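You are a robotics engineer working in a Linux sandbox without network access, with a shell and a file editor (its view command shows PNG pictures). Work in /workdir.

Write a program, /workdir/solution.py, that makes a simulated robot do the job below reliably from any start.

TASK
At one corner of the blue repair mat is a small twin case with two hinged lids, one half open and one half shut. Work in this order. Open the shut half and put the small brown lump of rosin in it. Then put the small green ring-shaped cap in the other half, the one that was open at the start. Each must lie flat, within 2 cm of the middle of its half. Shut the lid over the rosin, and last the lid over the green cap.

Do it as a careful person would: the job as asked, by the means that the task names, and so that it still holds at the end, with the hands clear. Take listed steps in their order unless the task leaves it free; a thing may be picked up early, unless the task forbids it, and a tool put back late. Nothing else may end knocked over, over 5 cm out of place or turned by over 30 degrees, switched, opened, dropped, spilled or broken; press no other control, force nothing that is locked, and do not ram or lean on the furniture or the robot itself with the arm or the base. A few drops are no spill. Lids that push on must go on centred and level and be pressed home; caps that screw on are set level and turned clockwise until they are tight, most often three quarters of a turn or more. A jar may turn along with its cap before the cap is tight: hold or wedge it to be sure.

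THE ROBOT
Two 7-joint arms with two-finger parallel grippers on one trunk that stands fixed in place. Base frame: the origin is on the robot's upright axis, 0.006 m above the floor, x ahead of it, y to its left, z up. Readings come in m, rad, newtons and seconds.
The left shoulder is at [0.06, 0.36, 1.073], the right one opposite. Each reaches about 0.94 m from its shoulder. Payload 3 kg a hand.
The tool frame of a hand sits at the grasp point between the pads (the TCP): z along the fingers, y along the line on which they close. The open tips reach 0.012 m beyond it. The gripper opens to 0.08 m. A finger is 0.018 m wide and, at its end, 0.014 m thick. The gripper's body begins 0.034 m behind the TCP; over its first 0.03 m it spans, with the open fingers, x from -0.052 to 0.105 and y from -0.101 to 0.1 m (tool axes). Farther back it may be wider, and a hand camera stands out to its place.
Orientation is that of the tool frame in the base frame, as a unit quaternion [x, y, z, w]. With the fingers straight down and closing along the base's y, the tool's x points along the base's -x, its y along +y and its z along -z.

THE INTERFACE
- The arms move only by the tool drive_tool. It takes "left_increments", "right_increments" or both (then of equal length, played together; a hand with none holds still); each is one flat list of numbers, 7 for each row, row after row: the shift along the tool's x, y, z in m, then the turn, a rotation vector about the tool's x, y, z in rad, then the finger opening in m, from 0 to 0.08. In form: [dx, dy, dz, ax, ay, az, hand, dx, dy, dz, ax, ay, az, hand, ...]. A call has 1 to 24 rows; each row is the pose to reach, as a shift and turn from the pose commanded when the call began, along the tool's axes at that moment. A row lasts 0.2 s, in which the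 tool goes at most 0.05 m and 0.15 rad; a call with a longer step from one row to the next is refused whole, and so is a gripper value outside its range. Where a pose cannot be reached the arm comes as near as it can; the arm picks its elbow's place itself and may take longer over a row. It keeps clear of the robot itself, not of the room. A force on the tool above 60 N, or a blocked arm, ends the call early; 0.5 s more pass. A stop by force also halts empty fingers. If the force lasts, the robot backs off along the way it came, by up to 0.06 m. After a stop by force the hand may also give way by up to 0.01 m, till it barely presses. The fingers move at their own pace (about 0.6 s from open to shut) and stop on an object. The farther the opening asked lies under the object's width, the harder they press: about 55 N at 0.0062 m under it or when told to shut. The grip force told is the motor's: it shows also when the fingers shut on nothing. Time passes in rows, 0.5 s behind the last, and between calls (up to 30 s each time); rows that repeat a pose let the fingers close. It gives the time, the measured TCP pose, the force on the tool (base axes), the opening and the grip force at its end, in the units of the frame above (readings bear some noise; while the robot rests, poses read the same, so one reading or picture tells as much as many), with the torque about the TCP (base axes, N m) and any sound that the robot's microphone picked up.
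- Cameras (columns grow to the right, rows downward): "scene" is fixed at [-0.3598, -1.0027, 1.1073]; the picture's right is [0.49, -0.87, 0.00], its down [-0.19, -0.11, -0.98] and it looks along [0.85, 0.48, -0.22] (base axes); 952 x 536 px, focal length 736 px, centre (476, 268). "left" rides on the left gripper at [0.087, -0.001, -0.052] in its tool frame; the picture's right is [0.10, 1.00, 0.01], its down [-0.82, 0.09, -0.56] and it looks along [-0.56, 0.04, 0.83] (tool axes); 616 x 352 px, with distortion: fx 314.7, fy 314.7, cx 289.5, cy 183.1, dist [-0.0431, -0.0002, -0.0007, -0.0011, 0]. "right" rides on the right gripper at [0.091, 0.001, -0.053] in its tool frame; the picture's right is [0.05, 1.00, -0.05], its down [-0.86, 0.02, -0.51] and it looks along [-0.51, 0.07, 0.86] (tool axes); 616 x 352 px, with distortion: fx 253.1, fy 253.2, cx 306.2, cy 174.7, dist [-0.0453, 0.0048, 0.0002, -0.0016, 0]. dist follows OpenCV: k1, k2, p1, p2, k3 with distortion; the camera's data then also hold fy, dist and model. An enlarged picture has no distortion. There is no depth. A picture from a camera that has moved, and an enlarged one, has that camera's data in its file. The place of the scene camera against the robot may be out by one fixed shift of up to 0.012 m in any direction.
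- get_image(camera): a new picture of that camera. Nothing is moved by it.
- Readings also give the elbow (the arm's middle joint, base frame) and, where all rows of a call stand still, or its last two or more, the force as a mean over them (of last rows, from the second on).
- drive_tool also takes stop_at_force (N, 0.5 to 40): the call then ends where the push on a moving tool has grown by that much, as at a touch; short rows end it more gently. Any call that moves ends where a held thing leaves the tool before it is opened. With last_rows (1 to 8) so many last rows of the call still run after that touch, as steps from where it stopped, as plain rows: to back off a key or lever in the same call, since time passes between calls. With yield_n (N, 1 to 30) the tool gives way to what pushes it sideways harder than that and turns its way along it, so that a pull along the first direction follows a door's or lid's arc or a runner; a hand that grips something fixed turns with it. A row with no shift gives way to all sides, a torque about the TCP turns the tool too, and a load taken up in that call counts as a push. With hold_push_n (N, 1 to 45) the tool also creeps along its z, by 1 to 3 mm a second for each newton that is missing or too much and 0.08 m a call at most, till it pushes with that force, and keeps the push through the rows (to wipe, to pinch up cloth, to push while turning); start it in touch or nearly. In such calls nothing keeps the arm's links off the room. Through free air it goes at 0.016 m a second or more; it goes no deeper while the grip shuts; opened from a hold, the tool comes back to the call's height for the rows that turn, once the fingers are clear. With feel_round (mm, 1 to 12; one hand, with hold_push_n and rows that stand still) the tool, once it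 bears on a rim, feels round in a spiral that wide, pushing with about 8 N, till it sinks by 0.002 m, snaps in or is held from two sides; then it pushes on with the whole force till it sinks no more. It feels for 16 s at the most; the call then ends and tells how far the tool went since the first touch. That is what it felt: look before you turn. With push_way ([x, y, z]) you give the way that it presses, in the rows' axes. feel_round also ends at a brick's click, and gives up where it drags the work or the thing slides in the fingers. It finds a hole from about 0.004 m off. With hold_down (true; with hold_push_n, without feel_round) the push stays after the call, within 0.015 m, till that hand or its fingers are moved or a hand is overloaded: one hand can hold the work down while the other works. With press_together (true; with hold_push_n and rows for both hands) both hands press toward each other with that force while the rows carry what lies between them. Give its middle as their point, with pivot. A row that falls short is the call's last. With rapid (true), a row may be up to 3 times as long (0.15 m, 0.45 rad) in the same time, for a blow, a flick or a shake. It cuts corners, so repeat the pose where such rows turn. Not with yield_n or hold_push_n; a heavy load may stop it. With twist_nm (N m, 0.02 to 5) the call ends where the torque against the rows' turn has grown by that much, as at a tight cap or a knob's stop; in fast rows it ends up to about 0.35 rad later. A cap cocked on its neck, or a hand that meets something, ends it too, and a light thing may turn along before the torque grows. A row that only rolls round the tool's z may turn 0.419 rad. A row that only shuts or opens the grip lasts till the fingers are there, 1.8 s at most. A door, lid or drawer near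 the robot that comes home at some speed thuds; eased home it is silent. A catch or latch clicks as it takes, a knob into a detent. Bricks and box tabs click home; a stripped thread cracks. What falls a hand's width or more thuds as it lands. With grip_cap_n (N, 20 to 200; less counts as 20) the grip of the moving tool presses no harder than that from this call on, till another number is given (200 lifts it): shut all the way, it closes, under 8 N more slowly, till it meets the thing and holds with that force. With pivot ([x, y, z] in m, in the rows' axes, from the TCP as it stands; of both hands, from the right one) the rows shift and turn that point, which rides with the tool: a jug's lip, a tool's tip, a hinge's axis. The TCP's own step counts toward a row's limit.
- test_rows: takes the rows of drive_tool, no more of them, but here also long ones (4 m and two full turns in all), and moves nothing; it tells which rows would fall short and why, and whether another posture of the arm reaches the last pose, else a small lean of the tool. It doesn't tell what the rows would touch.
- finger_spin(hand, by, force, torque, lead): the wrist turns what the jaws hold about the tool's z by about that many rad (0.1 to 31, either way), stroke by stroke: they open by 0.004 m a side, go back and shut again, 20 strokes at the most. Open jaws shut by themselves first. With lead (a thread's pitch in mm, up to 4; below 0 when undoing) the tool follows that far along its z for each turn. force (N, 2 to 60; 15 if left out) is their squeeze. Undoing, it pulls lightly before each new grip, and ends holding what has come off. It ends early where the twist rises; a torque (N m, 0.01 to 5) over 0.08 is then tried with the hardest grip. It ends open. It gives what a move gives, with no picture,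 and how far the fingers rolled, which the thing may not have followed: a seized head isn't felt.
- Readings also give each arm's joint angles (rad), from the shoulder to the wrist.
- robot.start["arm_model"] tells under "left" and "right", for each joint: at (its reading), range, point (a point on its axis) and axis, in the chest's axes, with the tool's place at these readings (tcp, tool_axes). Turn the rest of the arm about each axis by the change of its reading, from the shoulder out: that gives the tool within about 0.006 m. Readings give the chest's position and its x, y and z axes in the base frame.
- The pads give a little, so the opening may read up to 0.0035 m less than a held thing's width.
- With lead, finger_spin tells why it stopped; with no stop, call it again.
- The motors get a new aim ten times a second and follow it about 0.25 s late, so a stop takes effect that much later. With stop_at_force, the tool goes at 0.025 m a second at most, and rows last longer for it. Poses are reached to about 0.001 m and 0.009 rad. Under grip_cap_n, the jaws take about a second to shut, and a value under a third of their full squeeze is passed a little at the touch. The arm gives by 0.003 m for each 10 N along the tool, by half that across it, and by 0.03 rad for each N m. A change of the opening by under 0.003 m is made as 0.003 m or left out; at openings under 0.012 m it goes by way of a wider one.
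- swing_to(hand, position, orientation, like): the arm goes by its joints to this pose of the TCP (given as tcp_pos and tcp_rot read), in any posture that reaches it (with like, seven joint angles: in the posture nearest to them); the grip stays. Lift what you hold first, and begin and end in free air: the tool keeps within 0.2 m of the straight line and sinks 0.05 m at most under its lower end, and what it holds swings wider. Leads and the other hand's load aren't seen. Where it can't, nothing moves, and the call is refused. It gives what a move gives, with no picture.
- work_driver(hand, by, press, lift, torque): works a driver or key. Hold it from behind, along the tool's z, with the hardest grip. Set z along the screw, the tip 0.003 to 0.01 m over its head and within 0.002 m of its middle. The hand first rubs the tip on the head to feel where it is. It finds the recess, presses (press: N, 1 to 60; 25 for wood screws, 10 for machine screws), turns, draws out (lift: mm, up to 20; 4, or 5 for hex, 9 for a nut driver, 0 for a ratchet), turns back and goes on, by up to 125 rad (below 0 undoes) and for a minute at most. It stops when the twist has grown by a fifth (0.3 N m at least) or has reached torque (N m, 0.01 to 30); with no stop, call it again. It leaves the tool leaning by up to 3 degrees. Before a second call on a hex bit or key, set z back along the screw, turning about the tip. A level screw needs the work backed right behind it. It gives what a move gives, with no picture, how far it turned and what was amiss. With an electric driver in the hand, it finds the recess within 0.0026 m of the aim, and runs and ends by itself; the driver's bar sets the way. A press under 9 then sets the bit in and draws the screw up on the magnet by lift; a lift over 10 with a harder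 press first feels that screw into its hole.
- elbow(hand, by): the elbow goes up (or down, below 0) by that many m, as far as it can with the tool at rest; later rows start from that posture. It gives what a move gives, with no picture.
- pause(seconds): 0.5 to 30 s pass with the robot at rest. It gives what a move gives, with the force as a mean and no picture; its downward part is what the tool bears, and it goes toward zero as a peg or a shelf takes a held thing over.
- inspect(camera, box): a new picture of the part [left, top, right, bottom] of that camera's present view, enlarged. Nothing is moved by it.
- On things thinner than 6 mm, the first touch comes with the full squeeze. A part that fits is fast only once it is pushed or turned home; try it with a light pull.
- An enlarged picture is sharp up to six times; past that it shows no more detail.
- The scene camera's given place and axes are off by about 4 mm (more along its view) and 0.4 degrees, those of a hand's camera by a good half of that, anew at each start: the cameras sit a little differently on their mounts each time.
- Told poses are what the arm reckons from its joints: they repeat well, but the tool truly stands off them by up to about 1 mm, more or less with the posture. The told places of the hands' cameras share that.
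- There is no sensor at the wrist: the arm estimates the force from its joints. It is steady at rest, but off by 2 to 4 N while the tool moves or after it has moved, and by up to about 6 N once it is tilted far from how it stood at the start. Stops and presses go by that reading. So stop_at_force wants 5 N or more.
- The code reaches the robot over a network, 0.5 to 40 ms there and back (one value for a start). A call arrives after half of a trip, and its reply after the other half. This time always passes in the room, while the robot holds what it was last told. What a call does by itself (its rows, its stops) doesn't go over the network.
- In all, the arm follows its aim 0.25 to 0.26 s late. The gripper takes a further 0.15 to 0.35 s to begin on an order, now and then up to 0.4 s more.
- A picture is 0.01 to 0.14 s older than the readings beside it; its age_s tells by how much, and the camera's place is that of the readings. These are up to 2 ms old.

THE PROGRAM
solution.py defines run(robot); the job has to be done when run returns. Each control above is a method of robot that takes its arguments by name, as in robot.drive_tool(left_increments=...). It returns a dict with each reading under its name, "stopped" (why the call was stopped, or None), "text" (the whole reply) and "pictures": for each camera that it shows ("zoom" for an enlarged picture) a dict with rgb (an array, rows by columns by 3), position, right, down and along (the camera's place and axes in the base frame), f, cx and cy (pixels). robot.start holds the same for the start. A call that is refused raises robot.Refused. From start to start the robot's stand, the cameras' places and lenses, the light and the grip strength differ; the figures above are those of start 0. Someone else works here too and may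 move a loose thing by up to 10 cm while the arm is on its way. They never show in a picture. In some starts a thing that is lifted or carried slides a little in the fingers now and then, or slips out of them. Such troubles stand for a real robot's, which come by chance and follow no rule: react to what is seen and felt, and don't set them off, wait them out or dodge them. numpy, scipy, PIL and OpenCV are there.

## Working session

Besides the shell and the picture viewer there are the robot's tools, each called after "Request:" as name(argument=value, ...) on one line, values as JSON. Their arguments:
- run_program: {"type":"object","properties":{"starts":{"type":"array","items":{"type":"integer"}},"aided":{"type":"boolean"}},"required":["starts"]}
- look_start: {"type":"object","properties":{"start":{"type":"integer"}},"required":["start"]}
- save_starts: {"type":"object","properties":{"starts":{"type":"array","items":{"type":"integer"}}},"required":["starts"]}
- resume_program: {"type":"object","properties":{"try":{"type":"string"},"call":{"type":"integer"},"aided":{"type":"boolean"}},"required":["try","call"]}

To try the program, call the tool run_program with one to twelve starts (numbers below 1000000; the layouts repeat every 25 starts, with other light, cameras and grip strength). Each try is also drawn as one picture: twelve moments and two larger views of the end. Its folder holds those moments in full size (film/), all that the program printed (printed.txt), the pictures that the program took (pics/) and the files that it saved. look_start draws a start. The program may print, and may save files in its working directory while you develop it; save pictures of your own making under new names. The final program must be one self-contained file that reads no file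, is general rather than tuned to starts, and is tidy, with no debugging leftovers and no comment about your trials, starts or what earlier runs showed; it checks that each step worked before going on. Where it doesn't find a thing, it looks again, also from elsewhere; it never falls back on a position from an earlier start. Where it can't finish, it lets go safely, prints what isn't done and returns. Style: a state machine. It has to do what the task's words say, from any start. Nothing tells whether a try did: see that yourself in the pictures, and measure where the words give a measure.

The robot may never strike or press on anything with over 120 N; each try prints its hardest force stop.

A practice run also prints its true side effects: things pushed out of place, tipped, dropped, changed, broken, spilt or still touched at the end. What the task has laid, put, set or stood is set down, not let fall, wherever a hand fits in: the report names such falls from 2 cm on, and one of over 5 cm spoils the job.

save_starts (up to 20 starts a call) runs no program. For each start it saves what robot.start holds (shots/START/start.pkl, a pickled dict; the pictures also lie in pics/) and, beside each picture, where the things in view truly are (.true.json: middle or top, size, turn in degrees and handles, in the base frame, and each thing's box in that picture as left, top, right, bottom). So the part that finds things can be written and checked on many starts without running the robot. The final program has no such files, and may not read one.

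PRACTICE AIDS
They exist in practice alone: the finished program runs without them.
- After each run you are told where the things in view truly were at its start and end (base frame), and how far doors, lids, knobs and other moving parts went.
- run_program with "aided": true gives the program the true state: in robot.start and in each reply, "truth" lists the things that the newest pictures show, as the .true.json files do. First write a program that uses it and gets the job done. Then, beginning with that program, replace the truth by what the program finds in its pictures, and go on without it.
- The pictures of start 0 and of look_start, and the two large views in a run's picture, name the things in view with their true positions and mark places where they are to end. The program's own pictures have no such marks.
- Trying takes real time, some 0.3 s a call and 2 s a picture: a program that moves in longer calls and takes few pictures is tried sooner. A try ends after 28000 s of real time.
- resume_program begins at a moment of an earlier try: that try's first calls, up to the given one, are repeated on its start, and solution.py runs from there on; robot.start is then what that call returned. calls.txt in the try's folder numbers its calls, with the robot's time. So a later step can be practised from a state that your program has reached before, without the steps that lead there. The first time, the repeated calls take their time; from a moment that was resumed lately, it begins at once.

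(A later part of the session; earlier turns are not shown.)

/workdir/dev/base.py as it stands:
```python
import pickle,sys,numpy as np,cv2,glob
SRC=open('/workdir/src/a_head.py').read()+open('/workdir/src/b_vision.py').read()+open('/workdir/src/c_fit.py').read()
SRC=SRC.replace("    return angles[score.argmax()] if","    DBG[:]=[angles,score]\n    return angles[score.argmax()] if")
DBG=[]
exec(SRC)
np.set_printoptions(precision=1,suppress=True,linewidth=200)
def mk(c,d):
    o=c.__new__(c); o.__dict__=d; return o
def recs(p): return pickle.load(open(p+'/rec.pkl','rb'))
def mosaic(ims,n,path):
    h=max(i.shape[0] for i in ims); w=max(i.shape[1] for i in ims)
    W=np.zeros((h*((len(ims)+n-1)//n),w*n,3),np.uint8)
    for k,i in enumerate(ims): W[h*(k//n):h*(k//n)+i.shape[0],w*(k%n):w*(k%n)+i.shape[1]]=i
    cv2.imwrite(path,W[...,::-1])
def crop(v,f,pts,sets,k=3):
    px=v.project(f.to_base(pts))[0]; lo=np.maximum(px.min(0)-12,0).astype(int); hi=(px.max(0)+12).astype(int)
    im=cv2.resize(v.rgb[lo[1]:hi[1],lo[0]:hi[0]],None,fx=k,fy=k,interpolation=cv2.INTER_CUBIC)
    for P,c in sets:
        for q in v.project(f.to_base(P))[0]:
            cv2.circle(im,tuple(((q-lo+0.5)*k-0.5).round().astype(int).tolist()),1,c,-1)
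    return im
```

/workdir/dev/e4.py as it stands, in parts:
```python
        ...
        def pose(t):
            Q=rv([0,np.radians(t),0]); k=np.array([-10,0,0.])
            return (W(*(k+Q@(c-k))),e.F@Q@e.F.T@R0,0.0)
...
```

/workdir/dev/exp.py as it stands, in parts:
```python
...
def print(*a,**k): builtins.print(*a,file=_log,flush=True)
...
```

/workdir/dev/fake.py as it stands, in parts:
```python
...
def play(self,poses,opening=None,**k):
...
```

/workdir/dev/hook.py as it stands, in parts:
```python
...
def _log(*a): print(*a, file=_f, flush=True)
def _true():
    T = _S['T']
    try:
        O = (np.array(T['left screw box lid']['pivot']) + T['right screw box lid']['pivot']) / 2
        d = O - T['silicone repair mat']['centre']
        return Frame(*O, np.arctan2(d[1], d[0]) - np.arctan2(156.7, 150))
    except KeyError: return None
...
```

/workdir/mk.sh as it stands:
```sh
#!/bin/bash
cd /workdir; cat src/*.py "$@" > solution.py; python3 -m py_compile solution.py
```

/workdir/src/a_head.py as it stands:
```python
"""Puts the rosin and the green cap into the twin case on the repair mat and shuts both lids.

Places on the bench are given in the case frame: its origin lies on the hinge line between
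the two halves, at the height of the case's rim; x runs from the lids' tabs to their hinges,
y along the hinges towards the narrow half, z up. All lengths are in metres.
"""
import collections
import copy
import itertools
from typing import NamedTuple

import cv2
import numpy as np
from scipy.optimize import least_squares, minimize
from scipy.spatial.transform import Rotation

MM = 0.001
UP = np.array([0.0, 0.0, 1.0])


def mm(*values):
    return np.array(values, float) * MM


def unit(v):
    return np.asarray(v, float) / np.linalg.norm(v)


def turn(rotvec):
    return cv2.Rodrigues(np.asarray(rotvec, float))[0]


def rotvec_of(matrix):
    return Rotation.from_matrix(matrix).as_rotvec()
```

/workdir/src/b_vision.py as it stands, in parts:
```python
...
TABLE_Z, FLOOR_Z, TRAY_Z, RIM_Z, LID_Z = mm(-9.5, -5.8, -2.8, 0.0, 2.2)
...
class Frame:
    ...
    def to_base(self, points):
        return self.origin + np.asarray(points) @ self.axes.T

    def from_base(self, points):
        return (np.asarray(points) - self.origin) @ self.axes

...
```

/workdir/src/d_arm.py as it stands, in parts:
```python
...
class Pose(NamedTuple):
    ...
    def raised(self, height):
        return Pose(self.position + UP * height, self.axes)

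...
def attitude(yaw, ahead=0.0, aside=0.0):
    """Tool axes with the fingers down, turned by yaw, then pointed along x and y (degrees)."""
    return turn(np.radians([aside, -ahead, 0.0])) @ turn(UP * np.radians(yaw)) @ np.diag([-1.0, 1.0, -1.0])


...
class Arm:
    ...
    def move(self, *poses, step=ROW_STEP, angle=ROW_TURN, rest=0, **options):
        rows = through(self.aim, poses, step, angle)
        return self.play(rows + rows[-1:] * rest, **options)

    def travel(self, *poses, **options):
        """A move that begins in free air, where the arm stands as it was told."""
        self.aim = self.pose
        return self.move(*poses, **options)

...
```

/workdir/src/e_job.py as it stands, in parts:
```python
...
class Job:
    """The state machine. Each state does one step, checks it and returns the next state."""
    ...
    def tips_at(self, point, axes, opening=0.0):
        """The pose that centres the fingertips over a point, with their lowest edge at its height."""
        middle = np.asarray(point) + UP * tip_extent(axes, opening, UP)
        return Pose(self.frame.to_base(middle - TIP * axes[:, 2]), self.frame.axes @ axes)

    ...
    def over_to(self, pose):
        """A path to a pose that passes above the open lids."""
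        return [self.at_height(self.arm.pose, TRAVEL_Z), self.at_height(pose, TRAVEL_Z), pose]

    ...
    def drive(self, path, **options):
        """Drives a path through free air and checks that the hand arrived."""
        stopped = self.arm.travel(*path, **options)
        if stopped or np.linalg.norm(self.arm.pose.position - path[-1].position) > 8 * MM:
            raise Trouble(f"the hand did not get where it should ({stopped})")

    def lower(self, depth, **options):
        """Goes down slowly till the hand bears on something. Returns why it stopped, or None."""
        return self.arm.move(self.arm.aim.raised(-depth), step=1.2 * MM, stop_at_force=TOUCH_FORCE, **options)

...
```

Request:
run_program(starts=[5,14], aided=true)

```text
start 5: the program ran to its end; ended at 45 s after 29 calls; force stops 0; side effects: none; picture: runs/018_start5/film.png
truly, at the start (base frame, m): right screw box lid middle [0.82, -0.237, 0.783], turned to -0.0 degrees (shut 0.0, open 110.0); rosin lump middle [0.698, -0.193, 0.779], turned -133.0 degrees; silicone repair mat middle [0.639, -0.249, 0.778], turned -132.0 degrees; green tube cap middle [0.643, -0.151, 0.777], turned -122.0 degrees; left screw box lid middle [0.879, -0.218, 0.804], turned to 110.0 degrees (shut 0.0, open 110.0); alcohol bottle cap middle [0.784, -0.046, 0.952], turned -43.0 degrees; laptop lid middle [0.608, -0.72, 0.997], turned to 122.0 degrees (shut 0.0, open 130.0); alcohol bottle middle [0.784, -0.046, 0.862], turned -43.0 degrees; nozzle cap middle [0.66, -0.502, 0.889], turned 179.0 degrees; laptop's Fn key middle [0.611, -0.548, 0.846], slid to -0.0 (shut 0.0, open 0.002); laptop's Home key middle [0.597, -0.563, 0.846], slid to -0.0 (shut 0.0, open 0.002); laptop's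 Shift key middle [0.63, -0.556, 0.854], slid to -0.0 (shut 0.0, open 0.002); laptop's Z key middle [0.606, -0.581, 0.854], slid to -0.0 (shut 0.0, open 0.002); laptop's Ctrl key middle [0.626, -0.532, 0.846], slid to -0.0 (shut 0.0, open 0.002); laptop's Alt key middle [0.582, -0.579, 0.846], slid to -0.0 (shut 0.0, open 0.002); laptop's A key middle [0.628, -0.587, 0.862], slid to -0.0 (shut 0.0, open 0.002)
truly, at the end (base frame, m): right screw box lid middle [0.843, -0.257, 0.805], turned to 108.8 degrees (shut 0.0, open 110.0); rosin lump middle [0.698, -0.193, 0.779], turned -133.0 degrees; silicone repair mat middle [0.639, -0.249, 0.778], turned -132.0 degrees; green tube cap middle [0.643, -0.151, 0.777], turned -122.0 degrees; left screw box lid middle [0.879, -0.217, 0.804], turned to 110.0 degrees (shut 0.0, open 110.0); spare logic board middle [0.781, -0.216, 0.777], turned -130.0 degrees; camera module middle [0.793, -0.196, 0.777], turned 57.0 degrees; spare charging board middle [0.816, -0.174, 0.777], turned -155.0 degrees; phone back cover middle [0.724, -0.122, 0.779], turned -132.0 degrees; board cover plate middle [0.826, -0.15, 0.779], turned -139.0 degrees; SIM tray middle [0.724, -0.102, 0.778], turned -144.0 degrees; left desk drawer middle [0.645, -0.299, 0.675], slid to 0.0 (shut 0.0, open 0.31); alcohol bottle middle [0.784, -0.046, 0.862], turned -43.0 degrees; toothpick middle [0.631, -0.427, 0.776], turned -47.0 degrees; opened phone middle [0.521, -0.264, 0.781], turned -136.0 degrees; antenna board middle [0.616, -0.429, 0.778], turned -40.0 degrees
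truly, parts that move: right screw box lid turns from 0 (shut) to 110 (open) degrees: -0 at the start, -0 to 108.8 on the way, 108.8 at the end; left screw box lid turns from 0 (shut) to 110 (open) degrees: 110 at the start, 110 to 110 on the way, 110 at the end; laptop lid turns from 0 (shut) to 130 (open) degrees: 122 at the start, 122 to 122 on the way, 122 at the end; laptop's Fn key slides from 0 (shut) to 2 (open) mm: -0 at the start, -0 to -0 on the way, -0 at the end; laptop's Home key slides from 0 (shut) to 2 (open) mm: -0 at the start, -0 to -0 on the way, -0 at the end; laptop's Shift key slides from 0 (shut) to 2 (open) mm: -0 at the start, -0 to -0 on the way, -0 at the end; laptop's Z key slides from 0 (shut) to 2 (open) mm: -0 at the start, -0 to -0 on the way, -0 at the end; laptop's Ctrl key slides from 0 (shut) to 2 (open) mm: -0 at the start, -0 to -0 on the way, -0 at the end
Not done: open the shut half; put the rosin in; put the green cap in; shut the wide half; shut the narrow half

start 14: the program ran to its end; ended at 45 s after 30 calls; force stops 0; side effects: none; picture: runs/018_start14/film.png
truly, at the start (base frame, m): right screw box lid middle [0.767, -0.296, 0.791], turned to -0.0 degrees (shut 0.0, open 110.0); rosin lump middle [0.645, -0.25, 0.787], turned -134.0 degrees; silicone repair mat middle [0.585, -0.305, 0.786], turned -133.0 degrees; green tube cap middle [0.592, -0.205, 0.786], turned 35.0 degrees; left screw box lid middle [0.825, -0.277, 0.813], turned to 106.1 degrees (shut 0.0, open 110.0); nozzle cap middle [0.603, -0.559, 0.898], turned 178.0 degrees; green screwdriver middle [0.406, -0.424, 0.788], turned 161.0 degrees; bamboo toothbrush middle [0.409, -0.413, 0.791], turned -16.0 degrees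; yellow-capped screwdriver middle [0.374, -0.383, 0.788], turned 158.0 degrees; laptop's Ctrl key middle [0.568, -0.588, 0.854], slid to -0.0 (shut 0.0, open 0.002); front camera module middle [0.502, -0.48, 0.786], turned -84.0 degrees; laptop's Fn key middle [0.553, -0.603, 0.854], slid to -0.0 (shut 0.0, open 0.002); long paper cutting middle [0.376, -0.499, 0.783], its own corners [[0.373, -0.46, 0.781], [0.358, -0.534, 0.784], [0.37, -0.532, 0.784], [0.391, -0.475, 0.781]], 100% lying open; old phone battery middle [0.459, -0.326, 0.789], turned -137.0 degrees; laptop's Home key middle [0.539, -0.618, 0.854], slid to -0.0 (shut 0.0, open 0.002); SIM card middle [0.509, -0.496, 0.784], turned -112.0 degrees
truly, at the end (base frame, m): right screw box lid middle [0.767, -0.296, 0.791], turned to -0.0 degrees (shut 0.0, open 110.0); rosin lump middle [0.646, -0.25, 0.787], turned -134.0 degrees; silicone repair mat middle [0.586, -0.305, 0.786], turned -133.0 degrees; green tube cap middle [0.592, -0.205, 0.786], turned 35.0 degrees; left screw box lid middle [0.825, -0.276, 0.813], turned to 106.2 degrees (shut 0.0, open 110.0); spare logic board middle [0.728, -0.275, 0.785], turned -131.0 degrees; camera module middle [0.74, -0.254, 0.786], turned 56.0 degrees; spare charging board middle [0.764, -0.233, 0.786], turned -156.0 degrees; board cover plate middle [0.775, -0.209, 0.788], turned -140.0 degrees; phone back cover middle [0.673, -0.18, 0.788], turned -133.0 degrees; SIM tray middle [0.673, -0.159, 0.786], turned -145.0 degrees; phone screw middle [0.658, -0.157, 0.786], turned -128.0 degrees; phone screw middle [0.647, -0.157, 0.786], turned -118.0 degrees; phone screw middle [0.647, -0.128, 0.786], turned -30.0 degrees; left desk drawer middle [0.591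, -0.355, 0.683], slid to 0.0 (shut 0.0, open 0.31); alcohol bottle middle [0.737, -0.107, 0.871], turned -41.0 degrees
truly, parts that move: right screw box lid turns from 0 (shut) to 110 (open) degrees: -0 at the start, -0 to 0.1 on the way, -0 at the end; left screw box lid turns from 0 (shut) to 110 (open) degrees: 106.1 at the start, 106.1 to 106.2 on the way, 106.2 at the end; laptop's Ctrl key slides from 0 (shut) to 2 (open) mm: -0 at the start, -0 to -0 on the way, -0 at the end; laptop's Fn key slides from 0 (shut) to 2 (open) mm: -0 at the start, -0 to -0 on the way, -0 at the end; laptop's Home key slides from 0 (shut) to 2 (open) mm: -0 at the start, -0 to -0 on the way, -0 at the end; left desk drawer slides from 0 (shut) to 310 (open) mm: 0 at the start, 0 to 0 on the way, 0 at the end
Not done: open the shut half; put the rosin in; put the green cap in; shut the wide half; shut the narrow half
```

```bash
cd /workdir && ./xl runs/018_start*
```

```text
== runs/018_start14
 fit (array([-0.3, 0.1, -1.2]), 0.3) mount [ 4.2 2.8 1.5 3.8 2.8 -1.7] res [0.3 0.3 0.4]
 t23.7 att [82.2 -0.2 24.9] w55.9 g0 F [ 0.3 1.8 -0.4] M [-0.1 0.1 -0. ] lid -0.0 (0 0 0) 
 t25.2 att [82. -0.7 25.5] w55.9 g0 F [-0. 1.2 1.3] M [-0.1 -0.1 0. ] lid -0.0 (0 0 0) 
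 t27.7 att [82.2 -0.3 25.5] w56.2 g0 F [0.9 0.5 1.4] M [-0. 0. 0.] lid -0.0 (0 0 0) row 10 (right): touch as
 t28.9 att [82.4 0.3 25.5] w55.4 g0 F [-2.5 -0.3 11. ] M [-0.2 -0.1 -0.1] lid -0.0 (0 0 0) want (0, 0) got [ 2.4 -5.9] toe [-40.8 -59.2 -1.2] heel [-102.3 -67.9 -5.7]
 t30.2 att [82.6 0.6 25.5] w56.7 g2 F [-1.8 -2.1 23.5] M [-0.2 0.8 0.1] lid -0.0 (0 0 0) want (5, 0) got [0.3 2.6] toe [-39.9 -59.4 -1.5] heel [-101.5 -68. -6.3]
 t31.3 att [83. 0.3 25.3] w57.2 g2 F [-5. -3.6 33.8] M [-0.4 0.8 -0.1] lid -0.0 (0 0 0) want (10, 0) got [ 3.8 -3.3] toe [-39.7 -58.9 -1.6] heel [-101.2 -68. -6.4]
 t32.2 att [83.8 0.1 25.4] w57.2 g3 F [-3.9 -4.5 37.4] M [-0.1 1.1 -0.2] lid -0.0 (0 0 0) want (20, 0) got [ 6.3 -0.1] toe [-39.8 -58.4 -1.3] heel [-101.2 -68.3 -6.1]
 t33.1 att [83.9 0. 25.3] w58.1 g4 F [-5.5 -8.6 42.6] M [-0.2 1.1 -0.5] lid -0.0 (0 0 0) want (28, 0) got [13.5 -3.1] toe [-39.5 -58.3 -1.4] heel [-100.9 -68.3 -6.2]
 t33.8 att [84.1 0. 25.6] w58.1 g4 F [-4.7 -9. 42.7] M [-0.1 1.3 -0.8] lid -0.0 (0 0 0) want (28, 0) got [19. -0.9] toe [-39.5 -58.1 -1.2] heel [-100.8 -68.3 -6.1]
 t34.5 att [84. -0. 25.] w57.8 g4 F [-3.5 -8.9 44.5] M [-0.1 1.4 -0.9] lid -0.0 (0 0 0) want (28, 0) got [19.7 -0.5] toe [-39.5 -58.1 -1.5] heel [-100.9 -68.3 -6.2]
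 t35.2 att [84.1 -0. 25.5] w58.1 g4 F [-3.4 -9.7 45.3] M [-0.1 1.4 -1. ] lid -0.0 (0 0 0) want (31, 5) got [22.6 0.3] toe [-39.5 -58. -1.4] heel [-100.9 -68.2 -6.2]
 t36.0 att [84.3 0.2 24.8] w58.1 g4 F [ -4. -11.1 45. ] M [-0.1 1.4 -1.4] lid -0.0 (0 0 0) want (32, 8) got [28.4 -0. ] toe [-39.6 -58. -1.1] heel [-100.8 -68.4 -6.2]
 t36.7 att [84.4 0.5 25.2] w58.1 g4 F [ -4.1 -11.4 44.8] M [-0. 1.5 -1.3] lid 0.0 (0 0 0) want (34, 11) got [27.6 0.6] toe [-39.6 -58. -0.7] heel [-100.8 -68.3 -6.2]
 t37.4 att [84.9 0.9 25. ] w57.2 g3 F [ -2.6 -12.5 45.8] M [-0.1 1.6 -1.1] lid 0.1 (0 0 0) want (36, 14) got [25.9 3. ] toe [-40.1 -57.7 -0.3] heel [-101.2 -68.3 -6.3]
 t38.1 att [85.1 0.8 25.3] w57.5 g3 F [ -1.7 -13.5 46.7] M [-0.1 2. -1.4] lid 0.1 (0 0 0) want (37, 17) got [30.7 8.9] toe [-39.9 -57.6 -0.2] heel [-101.1 -68.3 -6.3]
 t38.8 att [85. 1.1 24.9] w57.2 g3 F [ 0.5 -13.8 44.5] M [-0.2 2.2 -1.5] lid 0.1 (0 0 0) want (39, 20) got [32.5 13.9] toe [-40.1 -57.5 -0.4] heel [-101.2 -68.1 -6.6]
 t39.5 att [85.6 2.2 25.2] w57.8 g4 F [ -3.7 -13.9 48.4] M [-0.2 1.6 -1.9] lid -0.0 (0 0 0) want (41, 23) got [38.1 1.1] toe [-40. -57.7 1.2] heel [-101. -68.2 -6.4]
 t40.2 att [88.8 2.9 25. ] w55.6 g0 F [ -3.8 -15.6 47. ] M [-0.3 1.4 -0.6] lid -0.0 (0 0 0) want (42, 26) got [18. -0.8] toe [-41.9 -55. 3. ] heel [-102.1 -68.1 -6.5]
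 t41.0 att [91.6 3.2 25. ] w55.6 g0 F [ -1.3 -12.8 46.2] M [-0.4 1.4 -0. ] lid -0.0 (0 0 0) want (44, 29) got [8. 0.] toe [-42.7 -52.6 4.3] heel [-102.1 -68. -6.5]
 t43.1 att [91.6 2.8 24.9] w56.2 g0 F [0.3 1.2 2.5] M [-0.1 0.1 -0.1] lid -0.0 (0 0 0) 
 t44.2 att [91.6 2.9 24.8] w55.9 g0 F [-0.1 2.3 0.6] M [-0.1 0.1 -0.1] lid -0.0 (0 0 0) 
 t44.9 att [91.6 2.9 24.8] w55.9 g0 F [ 1.1 1.7 -0.6] M [-0.1 0. -0.1] lid -0.0 (0 0 0) 
END ['open the shut half', 'put the rosin in', 'put the green cap in', 'shut the wide half', 'shut the narrow half'] {'find the blue mat': 1, 'make out the case': 1}
== runs/018_start5
 fit (array([ 1.5, -0.2, -3.4]), -0.3) mount [ 2.7 2.2 3. 10.7 -3.8 0.6] res [0.3 0.3 0.4]
 t24.1 att [82.2 -0.4 24.9] w55.9 g0 F [ 0.6 -2.7 1.2] M [0.3 0.1 0. ] lid -0.0 (0 0 0) 
 t25.7 att [82.1 -0.4 25.4] w55.9 g0 F [ 0.9 -2.1 0.8] M [ 0.3 0.2 -0. ] lid -0.0 (0 0 0) 
 t28.0 att [82.1 -0.3 25.3] w55.9 g0 F [ 0.3 -1.7 2.2] M [ 0.3 0.1 -0.1] lid -0.0 (0 0 0) row 9 (right): touch as 
 t29.1 att [82.4 0.3 25.5] w55.5 g0 F [-0.5 -3.2 8.1] M [ 0.2 -0.1 -0.1] lid -0.0 (0 0 0) want (0, 0) got [ 1.6 -8.5] toe [-40.9 -59.8 -1.4] heel [-102.5 -68.4 -5.8]
 t30.4 att [82.5 0.6 25.5] w56.2 g1 F [-2.3 -6. 21.8] M [ 0.2 0.6 -0. ] lid -0.0 (0 0 0) want (5, 0) got [ 1.7 -4.7] toe [-40.5 -59.8 -1.3] heel [-102.1 -68.3 -6.1]
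 t31.5 att [83.4 0.4 26. ] w57.0 g2 F [-4.5 -8.3 30.4] M [0.1 1. 0.1] lid -0.0 (0 0 0) want (10, 0) got [ 1.5 -3. ] toe [-40.6 -58.8 -1.1] heel [-102.1 -68.3 -6.2]
 t32.5 att [84. 0.6 25.4] w57.0 g3 F [-2.9 -8.3 36.8] M [0.1 1.4 0.1] lid -0.0 (0 0 0) want (20, 0) got [ 1.5 -0.2] toe [-40.7 -58.4 -1. ] heel [-102. -68.3 -6.3]
 t33.4 att [84.6 0.8 25.4] w57.0 g3 F [ -4. -12. 41.4] M [ 0.1 1.2 -0.4] lid 0.0 (0 0 0) want (28, 0) got [10.6 -6.2] toe [-40.7 -57.9 -0.4] heel [-101.9 -68.2 -6.3]
 t34.1 att [84.9 0.7 25.3] w57.3 g3 F [ -3.6 -11.8 43. ] M [ 0. 1.5 -0.7] lid 0.1 (0 0 0) want (28, 0) got [14.3 -1.9] toe [-40.6 -57.7 -0.4] heel [-101.8 -68.3 -6.3]
 t34.8 att [84.9 0.9 25.2] w57.3 g4 F [ -2.6 -11.6 44.6] M [ 0. 1.5 -0.9] lid 0.1 (0 0 0) want (28, 0) got [18.6 -1.4] toe [-40.5 -57.7 -0.4] heel [-101.7 -68.2 -6.5]
 t35.5 att [85. 0.9 25.2] w57.3 g4 F [ -2.9 -11.2 44.5] M [ 0.1 1.6 -1.2] lid 0.1 (0 0 0) want (31, 5) got [22.6 -0.9] toe [-40.4 -57.6 -0.4] heel [-101.5 -68.3 -6.5]
 t36.3 att [84.9 1. 25.1] w57.0 g3 F [ -1.1 -13.5 44.6] M [ 0.1 1.8 -1.2] lid 0.2 (0 0 0) want (32, 8) got [24.6 3. ] toe [-40.6 -57.7 -0.3] heel [-101.7 -68.2 -6.4]
 t37.0 att [85. 0.9 25.1] w57.3 g3 F [ -1.2 -13.2 44.1] M [ 0.2 1.8 -1.4] lid 0.2 (0 0 0) want (34, 11) got [27.7 3.6] toe [-40.5 -57.5 -0.4] heel [-101.7 -68.2 -6.4]
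 t37.7 att [85. 1. 25.] w57.3 g3 F [ -1.4 -15.2 44.5] M [ 0.1 2. -1.4] lid 0.2 (0 0 0) want (36, 14) got [28.8 6.2] toe [-40.5 -57.5 -0.3] heel [-101.7 -68.2 -6.4]
 t38.4 att [85.2 1. 24.7] w57.3 g3 F [ -0.4 -15.2 44.6] M [ 0.1 2.3 -1.7] lid 0.2 (0 0 0) want (37, 17) got [32.5 11.2] toe [-40.6 -57.5 -0.3] heel [-101.7 -68.2 -6.5]
 t39.2 att [85.3 1.5 25.2] w57.0 g3 F [ -0.9 -17.6 46.6] M [ 0. 2.3 -1.7] lid 1.1 (0 0 0) want (39, 20) got [33.9 9.4] toe [-40.7 -57.4 0.3] heel [-101.7 -68.1 -6.5]
 t39.9 att [90.3 1.9 24.8] w55.9 g0 F [ -0.2 -15.1 42.9] M [0.2 1.4 0.2] lid 108.7 (0 0 0) want (41, 23) got [ 2.8 -3. ] toe [-42.6 -53.2 2.7] heel [-102.5 -68. -6.3]
 t40.6 att [92.9 2.4 25. ] w55.9 g0 F [ -1.7 -14.3 46.4] M [-0.1 1.5 0.4] lid 108.7 (0 0 0) want (42, 26) got [-0.8 -2. ] toe [-43.4 -51.1 4. ] heel [-102.5 -67.9 -6.6]
 t42.9 att [92.8 1.9 25.3] w55.9 g0 F [ 0.4 -0.9 4. ] M [0.2 0.1 0. ] lid 108.8 (0 0 0) 
 t44.1 att [92.8 2.1 25.2] w55.9 g0 F [ 0.8 -1.3 0.2] M [0.3 0.2 0.1] lid 108.8 (0 0 0) 
 t44.8 att [92.9 2. 25.2] w55.9 g0 F [-0.8 -1.5 2. ] M [ 0.2 0. -0.1] lid 108.8 (0 0 0) 
END ['open the shut half', 'put the rosin in', 'put the green cap in', 'shut the wide half', 'shut the narrow half'] {'find the blue mat': 1, 'make out the case': 1}
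```

```bash
cd /workdir && cat > dev/k1.py <<'E'
import sys; sys.path.insert(0,'dev')
from base import *
from scipy.optimize import nnls
rows=[];ys=[];D=[]
for p in sys.argv[1:]:
    P=[r for r in recs(p) if r[0]=='play']
    for r in P:
        aim,pose,q,f,m,(pts,ax)=r[1:7]
        if np.linalg.norm(f)<15: continue
        J=np.hstack([np.cross(ax,pose[0]-pts),ax]).T
        e=np.append(pose[0]-aim[0],rotvec_of(pose[1]@aim[1].T))
        tau=J.T@np.append(f,m)
        Wt=np.array([1,1,1,.15,.15,.15])
        rows.append(Wt[:,None]*J*tau); ys.append(Wt*e); D.append((p,J,e,np.append(f,m),r[7]['axes']))
c,res=nnls(np.vstack(rows),np.concatenate(ys)); print('K',1/c,res/np.sqrt(len(ys)*6)*1000)
np.set_printoptions(precision=1)
for p,J,e,w,A in D:
    if '018' not in p: continue
    C=J@np.diag(c)@J.T; wd=np.linalg.solve(C,e)
    print(p[-8:],'e',e[:3]@A*1000,np.degrees(e[3:]@A),'w',w[:3]@A,w[3:]@A,'from e',wd[:3]@A,wd[3:]@A)
E
python3 dev/k1.py runs/017* runs/018*
```

```text
K [19468.3   745.2  1497.5     inf    26.9     inf   238.9] 3.7367390000872827
_start14 e [ 1.2 -0.1 10.4] [ 0.1  0.4 -0.2] w [-1.8 -2.1 23.5] [-0.2  0.8  0.1] from e [ 6.4e+16  9.7e+16 -9.3e+16] [ 1.9e+16 -2.2e+16 -1.0e+16]
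_start14 e [ 1.7  0.1 15.2] [ 0.1  0.9 -0.1] w [-5.  -3.6 33.8] [-0.4  0.8 -0.1] from e [ 1.7e+17  2.5e+17 -2.3e+17] [ 4.4e+16 -5.4e+16 -2.5e+16]
_start14 e [ 2.3 -0.3 18.4] [ 0.2  1.2 -0.1] w [-3.9 -4.5 37.4] [-0.1  1.1 -0.2] from e [-4.2e+17 -6.1e+17  5.6e+17] [-1.0e+17  1.3e+17  6.0e+16]
_start14 e [ 3.1 -1.1 20.3] [ 0.3  1.4 -0.8] w [-5.5 -8.6 42.6] [-0.2  1.1 -0.5] from e [ 3.2e+17  4.7e+17 -4.2e+17] [ 7.6e+16 -9.2e+16 -4.4e+16]
_start14 e [ 3.8 -1.4 21.1] [ 0.7  1.5 -1.3] w [-4.7 -9.  42.7] [-0.1  1.3 -0.8] from e [-1.3e+18 -1.9e+18  1.7e+18] [-3.2e+17  3.8e+17  1.9e+17]
_start14 e [ 4.3 -1.5 21.6] [ 0.4  1.7 -1.7] w [-3.5 -8.9 44.5] [-0.1  1.4 -0.9] from e [-1.5e+17 -2.1e+17  1.9e+17] [-3.4e+16  4.1e+16  1.9e+16]
_start14 e [ 4.8 -2.  21.8] [ 0.8  1.9 -2. ] w [-3.4 -9.7 45.3] [-0.1  1.4 -1. ] from e [ 4.9e+17  7.2e+17 -6.6e+17] [ 1.2e+17 -1.5e+17 -7.1e+16]
_start14 e [ 5.1 -2.4 22. ] [ 0.3  1.9 -2.3] w [ -4.  -11.1  45. ] [-0.1  1.4 -1.4] from e [-1.5e+17 -2.1e+17  1.9e+17] [-3.5e+16  4.2e+16  1.9e+16]
_start14 e [ 5.5 -2.8 22.3] [ 0.5  2.1 -2.5] w [ -4.1 -11.4  44.8] [-0.   1.5 -1.3] from e [ 1.9e+17  2.8e+17 -2.7e+17] [ 5.2e+16 -6.2e+16 -2.9e+16]
_start14 e [ 5.5 -3.  22.6] [ 0.3  2.3 -2.5] w [ -2.6 -12.5  45.8] [-0.1  1.6 -1.1] from e [ 2.6e+17  3.8e+17 -3.6e+17] [ 7.2e+16 -8.5e+16 -3.8e+16]
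_start14 e [ 6.  -3.3 22.5] [ 0.5  2.9 -2.8] w [ -1.7 -13.5  46.7] [-0.1  2.  -1.4] from e [-4.8e+17 -7.2e+17  6.9e+17] [-1.4e+17  1.6e+17  7.5e+16]
_start14 e [ 6.  -3.5 22. ] [ 0.2  3.2 -3.2] w [  0.5 -13.8  44.5] [-0.2  2.2 -1.5] from e [-4.0e+17 -5.9e+17  5.7e+17] [-1.1e+17  1.3e+17  6.0e+16]
_start14 e [ 5.8 -4.1 23. ] [ 0.5  2.3 -3.5] w [ -3.7 -13.9  48.4] [-0.2  1.6 -1.9] from e [ 7.6e+16  1.2e+17 -1.3e+17] [ 2.9e+16 -3.4e+16 -1.5e+16]
_start14 e [ 4.6 -3.1 23.2] [ 0.2  1.5 -1.1] w [ -3.8 -15.6  47. ] [-0.3  1.4 -0.6] from e [ 1.2e+18  2.0e+18 -2.2e+18] [ 5.2e+17 -6.0e+17 -2.5e+17]
_start14 e [ 4.6 -2.1 23.4] [-0.1  1.6 -0.1] w [ -1.3 -12.8  46.2] [-0.4  1.4 -0. ] from e [ 8.9e+16  1.4e+17 -1.6e+17] [ 3.9e+16 -4.4e+16 -1.8e+16]
8_start5 e [ 0.9 -0.3 10.9] [ 0.1  0.7 -0.1] w [-2.3 -6.  21.8] [ 0.2  0.6 -0. ] from e [-9.6e+16 -1.4e+17  9.4e+16] [-1.3e+16  1.4e+16  6.6e+15]
8_start5 e [ 1.3  0.1 16.1] [0.8 1.4 0.4] w [-4.5 -8.3 30.4] [0.1 1.  0.1] from e [-8.4e+16 -1.2e+17  8.3e+16] [-1.2e+16  1.3e+16  6.0e+15]
8_start5 e [ 1.9  0.1 19.8] [ 0.5  1.5 -0.1] w [-2.9 -8.3 36.8] [0.1 1.4 0.1] from e [-2.2e+18 -3.2e+18  2.1e+18] [-3.0e+17  3.0e+17  1.4e+17]
8_start5 e [ 2.4 -0.4 22.1] [ 0.8  1.2 -0.8] w [ -4.  -12.   41.4] [ 0.1  1.2 -0.4] from e [ 2.9e+17  4.1e+17 -2.8e+17] [ 4.0e+16 -4.1e+16 -1.8e+16]
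8_start5 e [ 3.  -0.7 23. ] [ 0.9  1.6 -1.3] w [ -3.6 -11.8  43. ] [ 0.   1.5 -0.7] from e [ 1.3e+17  1.9e+17 -1.3e+17] [ 1.8e+16 -1.8e+16 -8.4e+15]
8_start5 e [ 3.7 -0.9 23.3] [ 1.   1.5 -2. ] w [ -2.6 -11.6  44.6] [ 0.   1.5 -0.9] from e [-2.0e+17 -2.8e+17  1.9e+17] [-2.7e+16  2.8e+16  1.2e+16]
8_start5 e [ 4.2 -1.5 23.4] [ 1.1  1.8 -2.3] w [ -2.9 -11.2  44.5] [ 0.1  1.6 -1.2] from e [-3.8e+17 -5.4e+17  3.7e+17] [-5.1e+16  5.2e+16  2.4e+16]
8_start5 e [ 4.5 -2.1 23.6] [ 1.   2.2 -2.7] w [ -1.1 -13.5  44.6] [ 0.1  1.8 -1.2] from e [ 1.1e+17  1.5e+17 -1.0e+17] [ 1.5e+16 -1.5e+16 -6.6e+15]
8_start5 e [ 4.8 -2.5 23.6] [ 1.   2.6 -2.8] w [ -1.2 -13.2  44.1] [ 0.2  1.8 -1.4] from e [ 2.4e+17  3.4e+17 -2.3e+17] [ 3.2e+16 -3.2e+16 -1.4e+16]
8_start5 e [ 5.  -3.  23.8] [ 1.   3.  -3.1] w [ -1.4 -15.2  44.5] [ 0.1  2.  -1.4] from e [ 7.8e+16  1.1e+17 -7.5e+16] [ 1.0e+16 -1.1e+16 -4.7e+15]
8_start5 e [ 5.3 -3.4 23.9] [ 0.6  3.4 -3.3] w [ -0.4 -15.2  44.6] [ 0.1  2.3 -1.7] from e [ 5.4e+17  7.6e+17 -5.1e+17] [ 7.2e+16 -7.2e+16 -3.1e+16]
8_start5 e [ 5.3 -3.9 24.2] [ 0.9  3.3 -3.5] w [ -0.9 -17.6  46.6] [ 0.   2.3 -1.7] from e [ 1.1e+18  1.5e+18 -1.1e+18] [ 1.6e+17 -1.6e+17 -7.2e+16]
8_start5 e [ 4.1 -1.9 25.2] [0.4 1.7 0.2] w [ -0.2 -15.1  42.9] [0.2 1.4 0.2] from e [ 3.9e+17  5.6e+17 -3.9e+17] [ 6.0e+16 -5.9e+16 -2.5e+16]
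8_start5 e [ 3.7 -1.5 26.1] [0.3 1.6 0.4] w [ -1.7 -14.3  46.4] [-0.1  1.5  0.4] from e [ 1.6e+17  2.3e+17 -1.6e+17] [ 2.6e+16 -2.6e+16 -1.0e+16]/workdir/dev/k1.py:15: RuntimeWarning: divide by zero encountered in divide
  c,res=nnls(np.vstack(rows),np.concatenate(ys)); print('K',1/c,res/np.sqrt(len(ys)*6)*1000)
```

```bash
cd /workdir && cat > dev/x1.py <<'E'

def pry_catch(self):
    arm = self.arm
    self.frame = F = _true()
    opening = 80 * MM
    toe, heel = np.array([-8.5 * MM, opening / 2, 11.7 * MM]), np.array([4 * MM, -opening / 2 - 10 * MM, 11.7 * MM])
    axes = turn(UP * np.radians(-32)) @ attitude(0, 3, 3.0)
    above = Pose(F.to_base(mm(-42, 5.8, 12) - axes @ toe), F.axes @ axes)
    self.drive(self.over_to(above), opening=opening, rest=2)
    def at(p): return F.from_base(arm.pose.position + arm.pose.axes @ p)
    arm.travel(above.raised(-7 * MM), step=2 * MM)
    zero = np.append(arm.force, arm.torque)
    self.lower(12 * MM)
    _log('      want touch', at(toe) * 1000, at(heel) * 1000)
    start = arm.pose
    C = np.array([0.15e-3, 0.15e-3, 0.3e-3, 0.018, 0.018, 0.018])
    plan = [(20, 0, -4), (35, 5, -4), (42, 10, -4), (44, 20, -4), (44, 25, -4), (44, 25, -4)] + [(44, 25 + 0.6 * L, L) for L in range(4, 56, 4)]
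    for D, H, L in plan:
        a, b = arm.pose.axes @ toe, arm.pose.axes @ heel
        fa, fb = F.axes @ [0, H, -L], F.axes @ [0, -H * 0.55, D + L]
        want = np.append(fa + fb, np.cross(a, fa) + np.cross(b, fb))
        step = -C * (want + zero - np.append(arm.force, arm.torque))
        u = unit(a - b)
        step[3:] += u * (0.5 * rotvec_of(start.axes @ arm.pose.axes.T) @ u - step[3:] @ u)
        if arm.move(Pose(arm.aim.position + step[:3], turn(step[3:]) @ arm.aim.axes), step=2 * MM): break
        w = np.append(arm.force, arm.torque) - zero
        m, r = (w[3:] - np.cross(b, w[:3])) @ F.axes, (a - b) @ F.axes
        _log('      want', (round(H), L), 'got', np.array([m[2] / r[0], -np.cross(m, r)[2] / (r @ r)]), 'toe', at(toe) * 1000, 'heel', at(heel) * 1000)
        if at(toe)[2] > 3 * MM or at(toe)[1] < 0 * MM: break
    arm.move(arm.pose, step=3 * MM)
    arm.travel(Pose(arm.pose.position + F.axes @ mm(0, 2, 4), arm.pose.axes), step=3 * MM)
    arm.travel(arm.pose.raised(0.02))
Job.pry_catch = pry_catch
E
./mk.sh dev/hook.py dev/x1.py
```

```text
(no output)
```

Request:
run_program(starts=[14], aided=true)

```text
start 14: the program ran to its end; ended at 38 s after 22 calls; force stops 0; side effects: none; picture: runs/019_start14/film.png
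truly, at the start (base frame, m): right screw box lid middle [0.767, -0.296, 0.791], turned to -0.0 degrees (shut 0.0, open 110.0); rosin lump middle [0.645, -0.25, 0.787], turned -134.0 degrees; silicone repair mat middle [0.585, -0.305, 0.786], turned -133.0 degrees; green tube cap middle [0.592, -0.205, 0.786], turned 35.0 degrees; left screw box lid middle [0.825, -0.277, 0.813], turned to 106.1 degrees (shut 0.0, open 110.0); nozzle cap middle [0.603, -0.559, 0.898], turned 178.0 degrees; green screwdriver middle [0.406, -0.424, 0.788], turned 161.0 degrees; bamboo toothbrush middle [0.409, -0.413, 0.791], turned -16.0 degrees; yellow-capped screwdriver middle [0.374, -0.383, 0.788], turned 158.0 degrees; laptop's Ctrl key middle [0.568, -0.588, 0.854], slid to -0.0 (shut 0.0, open 0.002); front camera module middle [0.502, -0.48, 0.786], turned -84.0 degrees; laptop's Fn key middle [0.553, -0.603, 0.854], slid to -0.0 (shut 0.0, open 0.002); long paper cutting middle [0.376, -0.499, 0.783], its own corners [[0.373, -0.46, 0.781], [0.358, -0.534, 0.784], [0.37, -0.532, 0.784], [0.391, -0.475, 0.781]], 100% lying open; old phone battery middle [0.459, -0.326, 0.789], turned -137.0 degrees; laptop's Home key middle [0.539, -0.618, 0.854], slid to -0.0 (shut 0.0, open 0.002); SIM card middle [0.509, -0.496, 0.784], turned -112.0 degrees
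truly, at the end (base frame, m): right screw box lid middle [0.767, -0.296, 0.791], turned to -0.0 degrees (shut 0.0, open 110.0); rosin lump middle [0.645, -0.25, 0.787], turned -134.0 degrees; silicone repair mat middle [0.585, -0.305, 0.786], turned -133.0 degrees; green tube cap middle [0.592, -0.205, 0.786], turned 35.0 degrees; left screw box lid middle [0.825, -0.277, 0.813], turned to 106.2 degrees (shut 0.0, open 110.0); camera module middle [0.74, -0.255, 0.786], turned 56.0 degrees; spare logic board middle [0.728, -0.275, 0.785], turned -131.0 degrees; spare charging board middle [0.764, -0.233, 0.786], turned -156.0 degrees; board cover plate middle [0.774, -0.21, 0.788], turned -140.0 degrees; phone back cover middle [0.673, -0.18, 0.788], turned -133.0 degrees; SIM tray middle [0.673, -0.159, 0.786], turned -145.0 degrees; alcohol bottle middle [0.737, -0.107, 0.871], turned -41.0 degrees; alcohol bottle cap middle [0.737, -0.107, 0.96], turned -41.0 degrees; left desk drawer middle [0.591, -0.355, 0.683], slid to 0.0 (shut 0.0, open 0.31); opened phone middle [0.467, -0.318, 0.789], turned -137.0 degrees; toothpick middle [0.574, -0.483, 0.785], turned -48.0 degrees
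truly, parts that move: right screw box lid turns from 0 (shut) to 110 (open) degrees: -0 at the start, -0 to -0 on the way, -0 at the end; left screw box lid turns from 0 (shut) to 110 (open) degrees: 106.1 at the start, 106.1 to 106.2 on the way, 106.2 at the end; laptop's Ctrl key slides from 0 (shut) to 2 (open) mm: -0 at the start, -0 to -0 on the way, -0 at the end; laptop's Fn key slides from 0 (shut) to 2 (open) mm: -0 at the start, -0 to -0 on the way, -0 at the end; laptop's Home key slides from 0 (shut) to 2 (open) mm: -0 at the start, -0 to -0 on the way, -0 at the end; left desk drawer slides from 0 (shut) to 310 (open) mm: 0 at the start, 0 to 0 on the way, 0 at the end
Not done: open the shut half; put the rosin in; put the green cap in; shut the wide half; shut the narrow half
```

```bash
cd /workdir && ./xl runs/019_start*
```

```text
== runs/019_start14
 fit (array([-0.1, 0.1, -1.4]), 0.3) mount [ 4.2 2.8 1.7 4. 3. -1.8] res [0.3 0.3 0.4]
 t22.4 att [-32.2 4.1 0.7] w79.9 g0 F [ 0.6 0.2 -0.5] M [-0. 0.2 0.1] lid -0.0 (0 0 0) 
 t23.8 att [-32.2 4.1 1.3] w79.9 g0 F [-0.1 0. 0. ] M [0. 0.1 0.2] lid -0.0 (0 0 0) 
 t26.1 att [-32.2 4.1 1.3] w79.9 g0 F [0.2 0.5 0.3] M [-0. 0. 0.2] lid -0.0 (0 0 0) row 9 (right): touch as want touch [-42.1 5.9 -0. ] [-100.3 -63.6 -5.8]
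 t27.2 att [-32.2 4.3 1.6] w79.9 g0 F [-1.4 -2.1 10.1] M [-0.2 0.3 0.1] lid -0.0 (0 0 0) want (0, -4) got [-1.4 -2. ] toe [-42.1 5.9 -0.1] heel [-100.3 -63.5 -6.4]
 t28.5 att [-32.2 4.5 1.6] w79.9 g0 F [-5.2 -6.5 24.3] M [-0.7 0.6 0.1] lid -0.0 (0 0 0) want (5, -4) got [-1.1 -4.6] toe [-42. 5.9 -0.1] heel [-100.2 -63.5 -6.6]
 t29.6 att [-32.8 4.5 1.9] w79.9 g0 F [-2.2 -3.9 32.3] M [-1. 1.1 0.3] lid -0.0 (0 0 0) want (10, -4) got [ 1. -2.1] toe [-41.5 5.4 0.3] heel [-100.4 -63.5 -6.7]
 t30.7 att [-33.4 4.6 2. ] w79.9 g0 F [-1. -2.7 38.1] M [-1.2 1.3 0.3] lid -0.0 (0 0 0) want (20, -4) got [ 1.3 -1.8] toe [-40.7 4.5 0. ] heel [-100.3 -63.7 -7.1]
 t31.6 att [-34. 4.8 2.3] w79.9 g0 F [ 1.2 2.6 38.2] M [-1.3 1.3 0.5] lid -0.0 (0 0 0) want (25, -4) got [ 6.1 -0.2] toe [-40.2 3.9 0.6] heel [-100.4 -63.7 -7.1]
 t32.6 att [-34.1 4.7 2.1] w80.2 g0 F [-0.9 3.4 41.5] M [-1.4 1.3 0.8] lid -0.0 (0 0 0) want (25, -4) got [12.8 -1.2] toe [-40. 3.8 0.3] heel [-100.4 -63.7 -7.1]
 t33.3 att [-35.4 5.4 2.9] w78.3 g0 F [-0.5 4.9 43.6] M [-1.4 1.4 0.3] lid -0.0 (0 0 0) want (27, 4) got [ 4.5 -1.9] toe [-39.2 1.8 2. ] heel [-100.9 -64.2 -7.2]
 t34.0 att [-37.2 5.9 3. ] w78.3 g0 F [ 1.4 3.8 43.5] M [-1.4 1.5 0.2] lid -0.0 (0 0 0) want (30, 8) got [ 1.7 -0.6] toe [-37.4 -0.4 2.6] heel [-101. -64.5 -7.5]
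 t36.5 att [-36.9 5.7 2.9] w79.4 g0 F [0.1 2.1 1.7] M [-0. 0.2 -0.1] lid -0.0 (0 0 0) 
 t37.4 att [-36.8 5.8 3. ] w79.9 g0 F [ 0.5 -0.2 0.5] M [ 0. 0. -0.1] lid -0.0 (0 0 0) 
 t38.3 att [-36.8 5.9 3.1] w79.9 g0 F [-0.3 0.7 0. ] M [-0.1 0. -0. ] lid -0.0 (0 0 0) 
END ['open the shut half', 'put the rosin in', 'put the green cap in', 'shut the wide half', 'shut the narrow half'] {'find the blue mat': 1, 'make out the case': 1}
```

```bash
cd /workdir && cp dev/x1.py dev/x9.py && cat > dev/x2.py <<'E'

def pry_catch(self):
    arm = self.arm
    self.frame = F = _true()
    first = True
    for yaw, ahead, aside, opening, drag in [(90, 0, 0, 0, 1), (90, 0, 8, 0, 0), (90, 0, 16, 0, 0), (90, 0, 24, 0, 1), (90, 0, -12, 0, 0), (90, 0, -24, 0, 0), (90, 0, -38, 0, 1),
                                       (90, 4, 0, .08, 0), (90, 10, 0, .08, 1), (90, 20, 0, .08, 0), (90, 30, 0, .08, 1)]:
        axes = attitude(yaw, ahead, aside)
        pose = self.tips_at(mm(-20, -170, -4), axes, opening)
        if first: self.drive(self.over_to(pose.raised(0.01)), opening=opening, rest=2)
        else: arm.travel(pose.raised(0.012), opening=opening, rest=3)
        first = False
        arm.travel(pose, step=4 * MM); z = arm.force.copy()
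        self.lower(16 * MM)
        arm.move(arm.aim.raised(-3 * MM))
        n = -arm.pose.axes[2]
        _log('RES n', n.round(3).tolist(), 'h %.2f' % ((F.from_base(arm.pose.position)[2] - TABLE_Z - abs(n[1]) * arm.width / 2) * 1000), 'F', (arm.force - z) @ F.axes)
        if drag:
            arm.move(arm.aim.raised(-8 * MM), step=3 * MM)
            o = arm.aim
            _log('RES    pressed h %.2f' % ((F.from_base(arm.pose.position)[2] - TABLE_Z - abs(arm.pose.axes[2, 1]) * arm.width / 2) * 1000), (arm.force - z) @ F.axes)
            d = F.axes[:, 1] if opening else F.axes[:, 0]
            for s in (14, -14):
                arm.move(Pose(o.position + d * s * MM, o.axes), step=1.5 * MM)
                f1 = (arm.force - z) @ F.axes; p1 = arm.pose.position
                arm.play([arm.aim] * 8)
                _log('RES    drag', f1, 'later', (arm.force - z) @ F.axes, 'moved', (arm.pose.position - p1) @ F.axes * 1000, 'lag', (arm.pose.position - arm.aim.position) @ F.axes * 1000)
        arm.move(arm.pose.raised(0.012), step=6 * MM)
    arm.travel(arm.pose.raised(0.02))
Job.pry_catch = pry_catch
E
./mk.sh dev/hook.py dev/x2.py
```

```text
(no output)
```

Request:
run_program(starts=[14], aided=true)

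```text
start 14: the program ran to its end; ended at 163 s after 89 calls; force stops 1, the hardest at 137 N; side effects: none; picture: runs/020_start14/film.png
truly, at the start (base frame, m): right screw box lid middle [0.767, -0.296, 0.791], turned to -0.0 degrees (shut 0.0, open 110.0); rosin lump middle [0.645, -0.25, 0.787], turned -134.0 degrees; silicone repair mat middle [0.585, -0.305, 0.786], turned -133.0 degrees; green tube cap middle [0.592, -0.205, 0.786], turned 35.0 degrees; left screw box lid middle [0.825, -0.277, 0.813], turned to 106.1 degrees (shut 0.0, open 110.0); nozzle cap middle [0.603, -0.559, 0.898], turned 178.0 degrees; green screwdriver middle [0.406, -0.424, 0.788], turned 161.0 degrees; bamboo toothbrush middle [0.409, -0.413, 0.791], turned -16.0 degrees; yellow-capped screwdriver middle [0.374, -0.383, 0.788], turned 158.0 degrees; laptop's Ctrl key middle [0.568, -0.588, 0.854], slid to -0.0 (shut 0.0, open 0.002); front camera module middle [0.502, -0.48, 0.786], turned -84.0 degrees; laptop's Fn key middle [0.553, -0.603, 0.854], slid to -0.0 (shut 0.0, open 0.002); long paper cutting middle [0.376, -0.499, 0.783], its own corners [[0.373, -0.46, 0.781], [0.358, -0.534, 0.784], [0.37, -0.532, 0.784], [0.391, -0.475, 0.781]], 100% lying open; old phone battery middle [0.459, -0.326, 0.789], turned -137.0 degrees; laptop's Home key middle [0.539, -0.618, 0.854], slid to -0.0 (shut 0.0, open 0.002); SIM card middle [0.509, -0.496, 0.784], turned -112.0 degrees
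truly, at the end (base frame, m): right screw box lid middle [0.767, -0.296, 0.791], turned to -0.0 degrees (shut 0.0, open 110.0); rosin lump middle [0.645, -0.25, 0.787], turned -134.0 degrees; silicone repair mat middle [0.585, -0.305, 0.786], turned -133.0 degrees; green tube cap middle [0.592, -0.205, 0.786], turned 35.0 degrees; left screw box lid middle [0.825, -0.277, 0.813], turned to 106.1 degrees (shut 0.0, open 110.0); toothpick middle [0.574, -0.483, 0.785], turned -48.0 degrees; solder wire coil middle [0.579, -0.503, 0.786], turned -134.0 degrees; antenna board middle [0.559, -0.485, 0.786], turned -41.0 degrees; spare logic board middle [0.728, -0.275, 0.785], turned -131.0 degrees; vibration motor board middle [0.548, -0.493, 0.79], turned -43.0 degrees; lighter fluid bottle middle [0.603, -0.559, 0.833], turned 178.0 degrees; nozzle cap middle [0.603, -0.559, 0.898], turned 178.0 degrees; camera module middle [0.74, -0.255, 0.786], turned 56.0 degrees; left desk drawer middle [0.591, -0.355, 0.683], slid to 0.0 (shut 0.0, open 0.31); front camera module middle [0.502, -0.48, 0.786], turned -84.0 degrees; spare charging board middle [0.764, -0.233, 0.786], turned -156.0 degrees
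truly, parts that move: right screw box lid turns from 0 (shut) to 110 (open) degrees: -0 at the start, -0 to -0 on the way, -0 at the end; left screw box lid turns from 0 (shut) to 110 (open) degrees: 106.1 at the start, 106.1 to 106.1 on the way, 106.1 at the end; laptop's Ctrl key slides from 0 (shut) to 2 (open) mm: -0 at the start, -0 to -0 on the way, -0 at the end; laptop's Fn key slides from 0 (shut) to 2 (open) mm: -0 at the start, -0 to -0 on the way, -0 at the end; laptop's Home key slides from 0 (shut) to 2 (open) mm: -0 at the start, -0 to -0 on the way, -0 at the end; left desk drawer slides from 0 (shut) to 310 (open) mm: 0 at the start, 0 to 0 on the way, 0 at the end
Not done: open the shut half; put the rosin in; put the green cap in; shut the wide half; shut the narrow half
```

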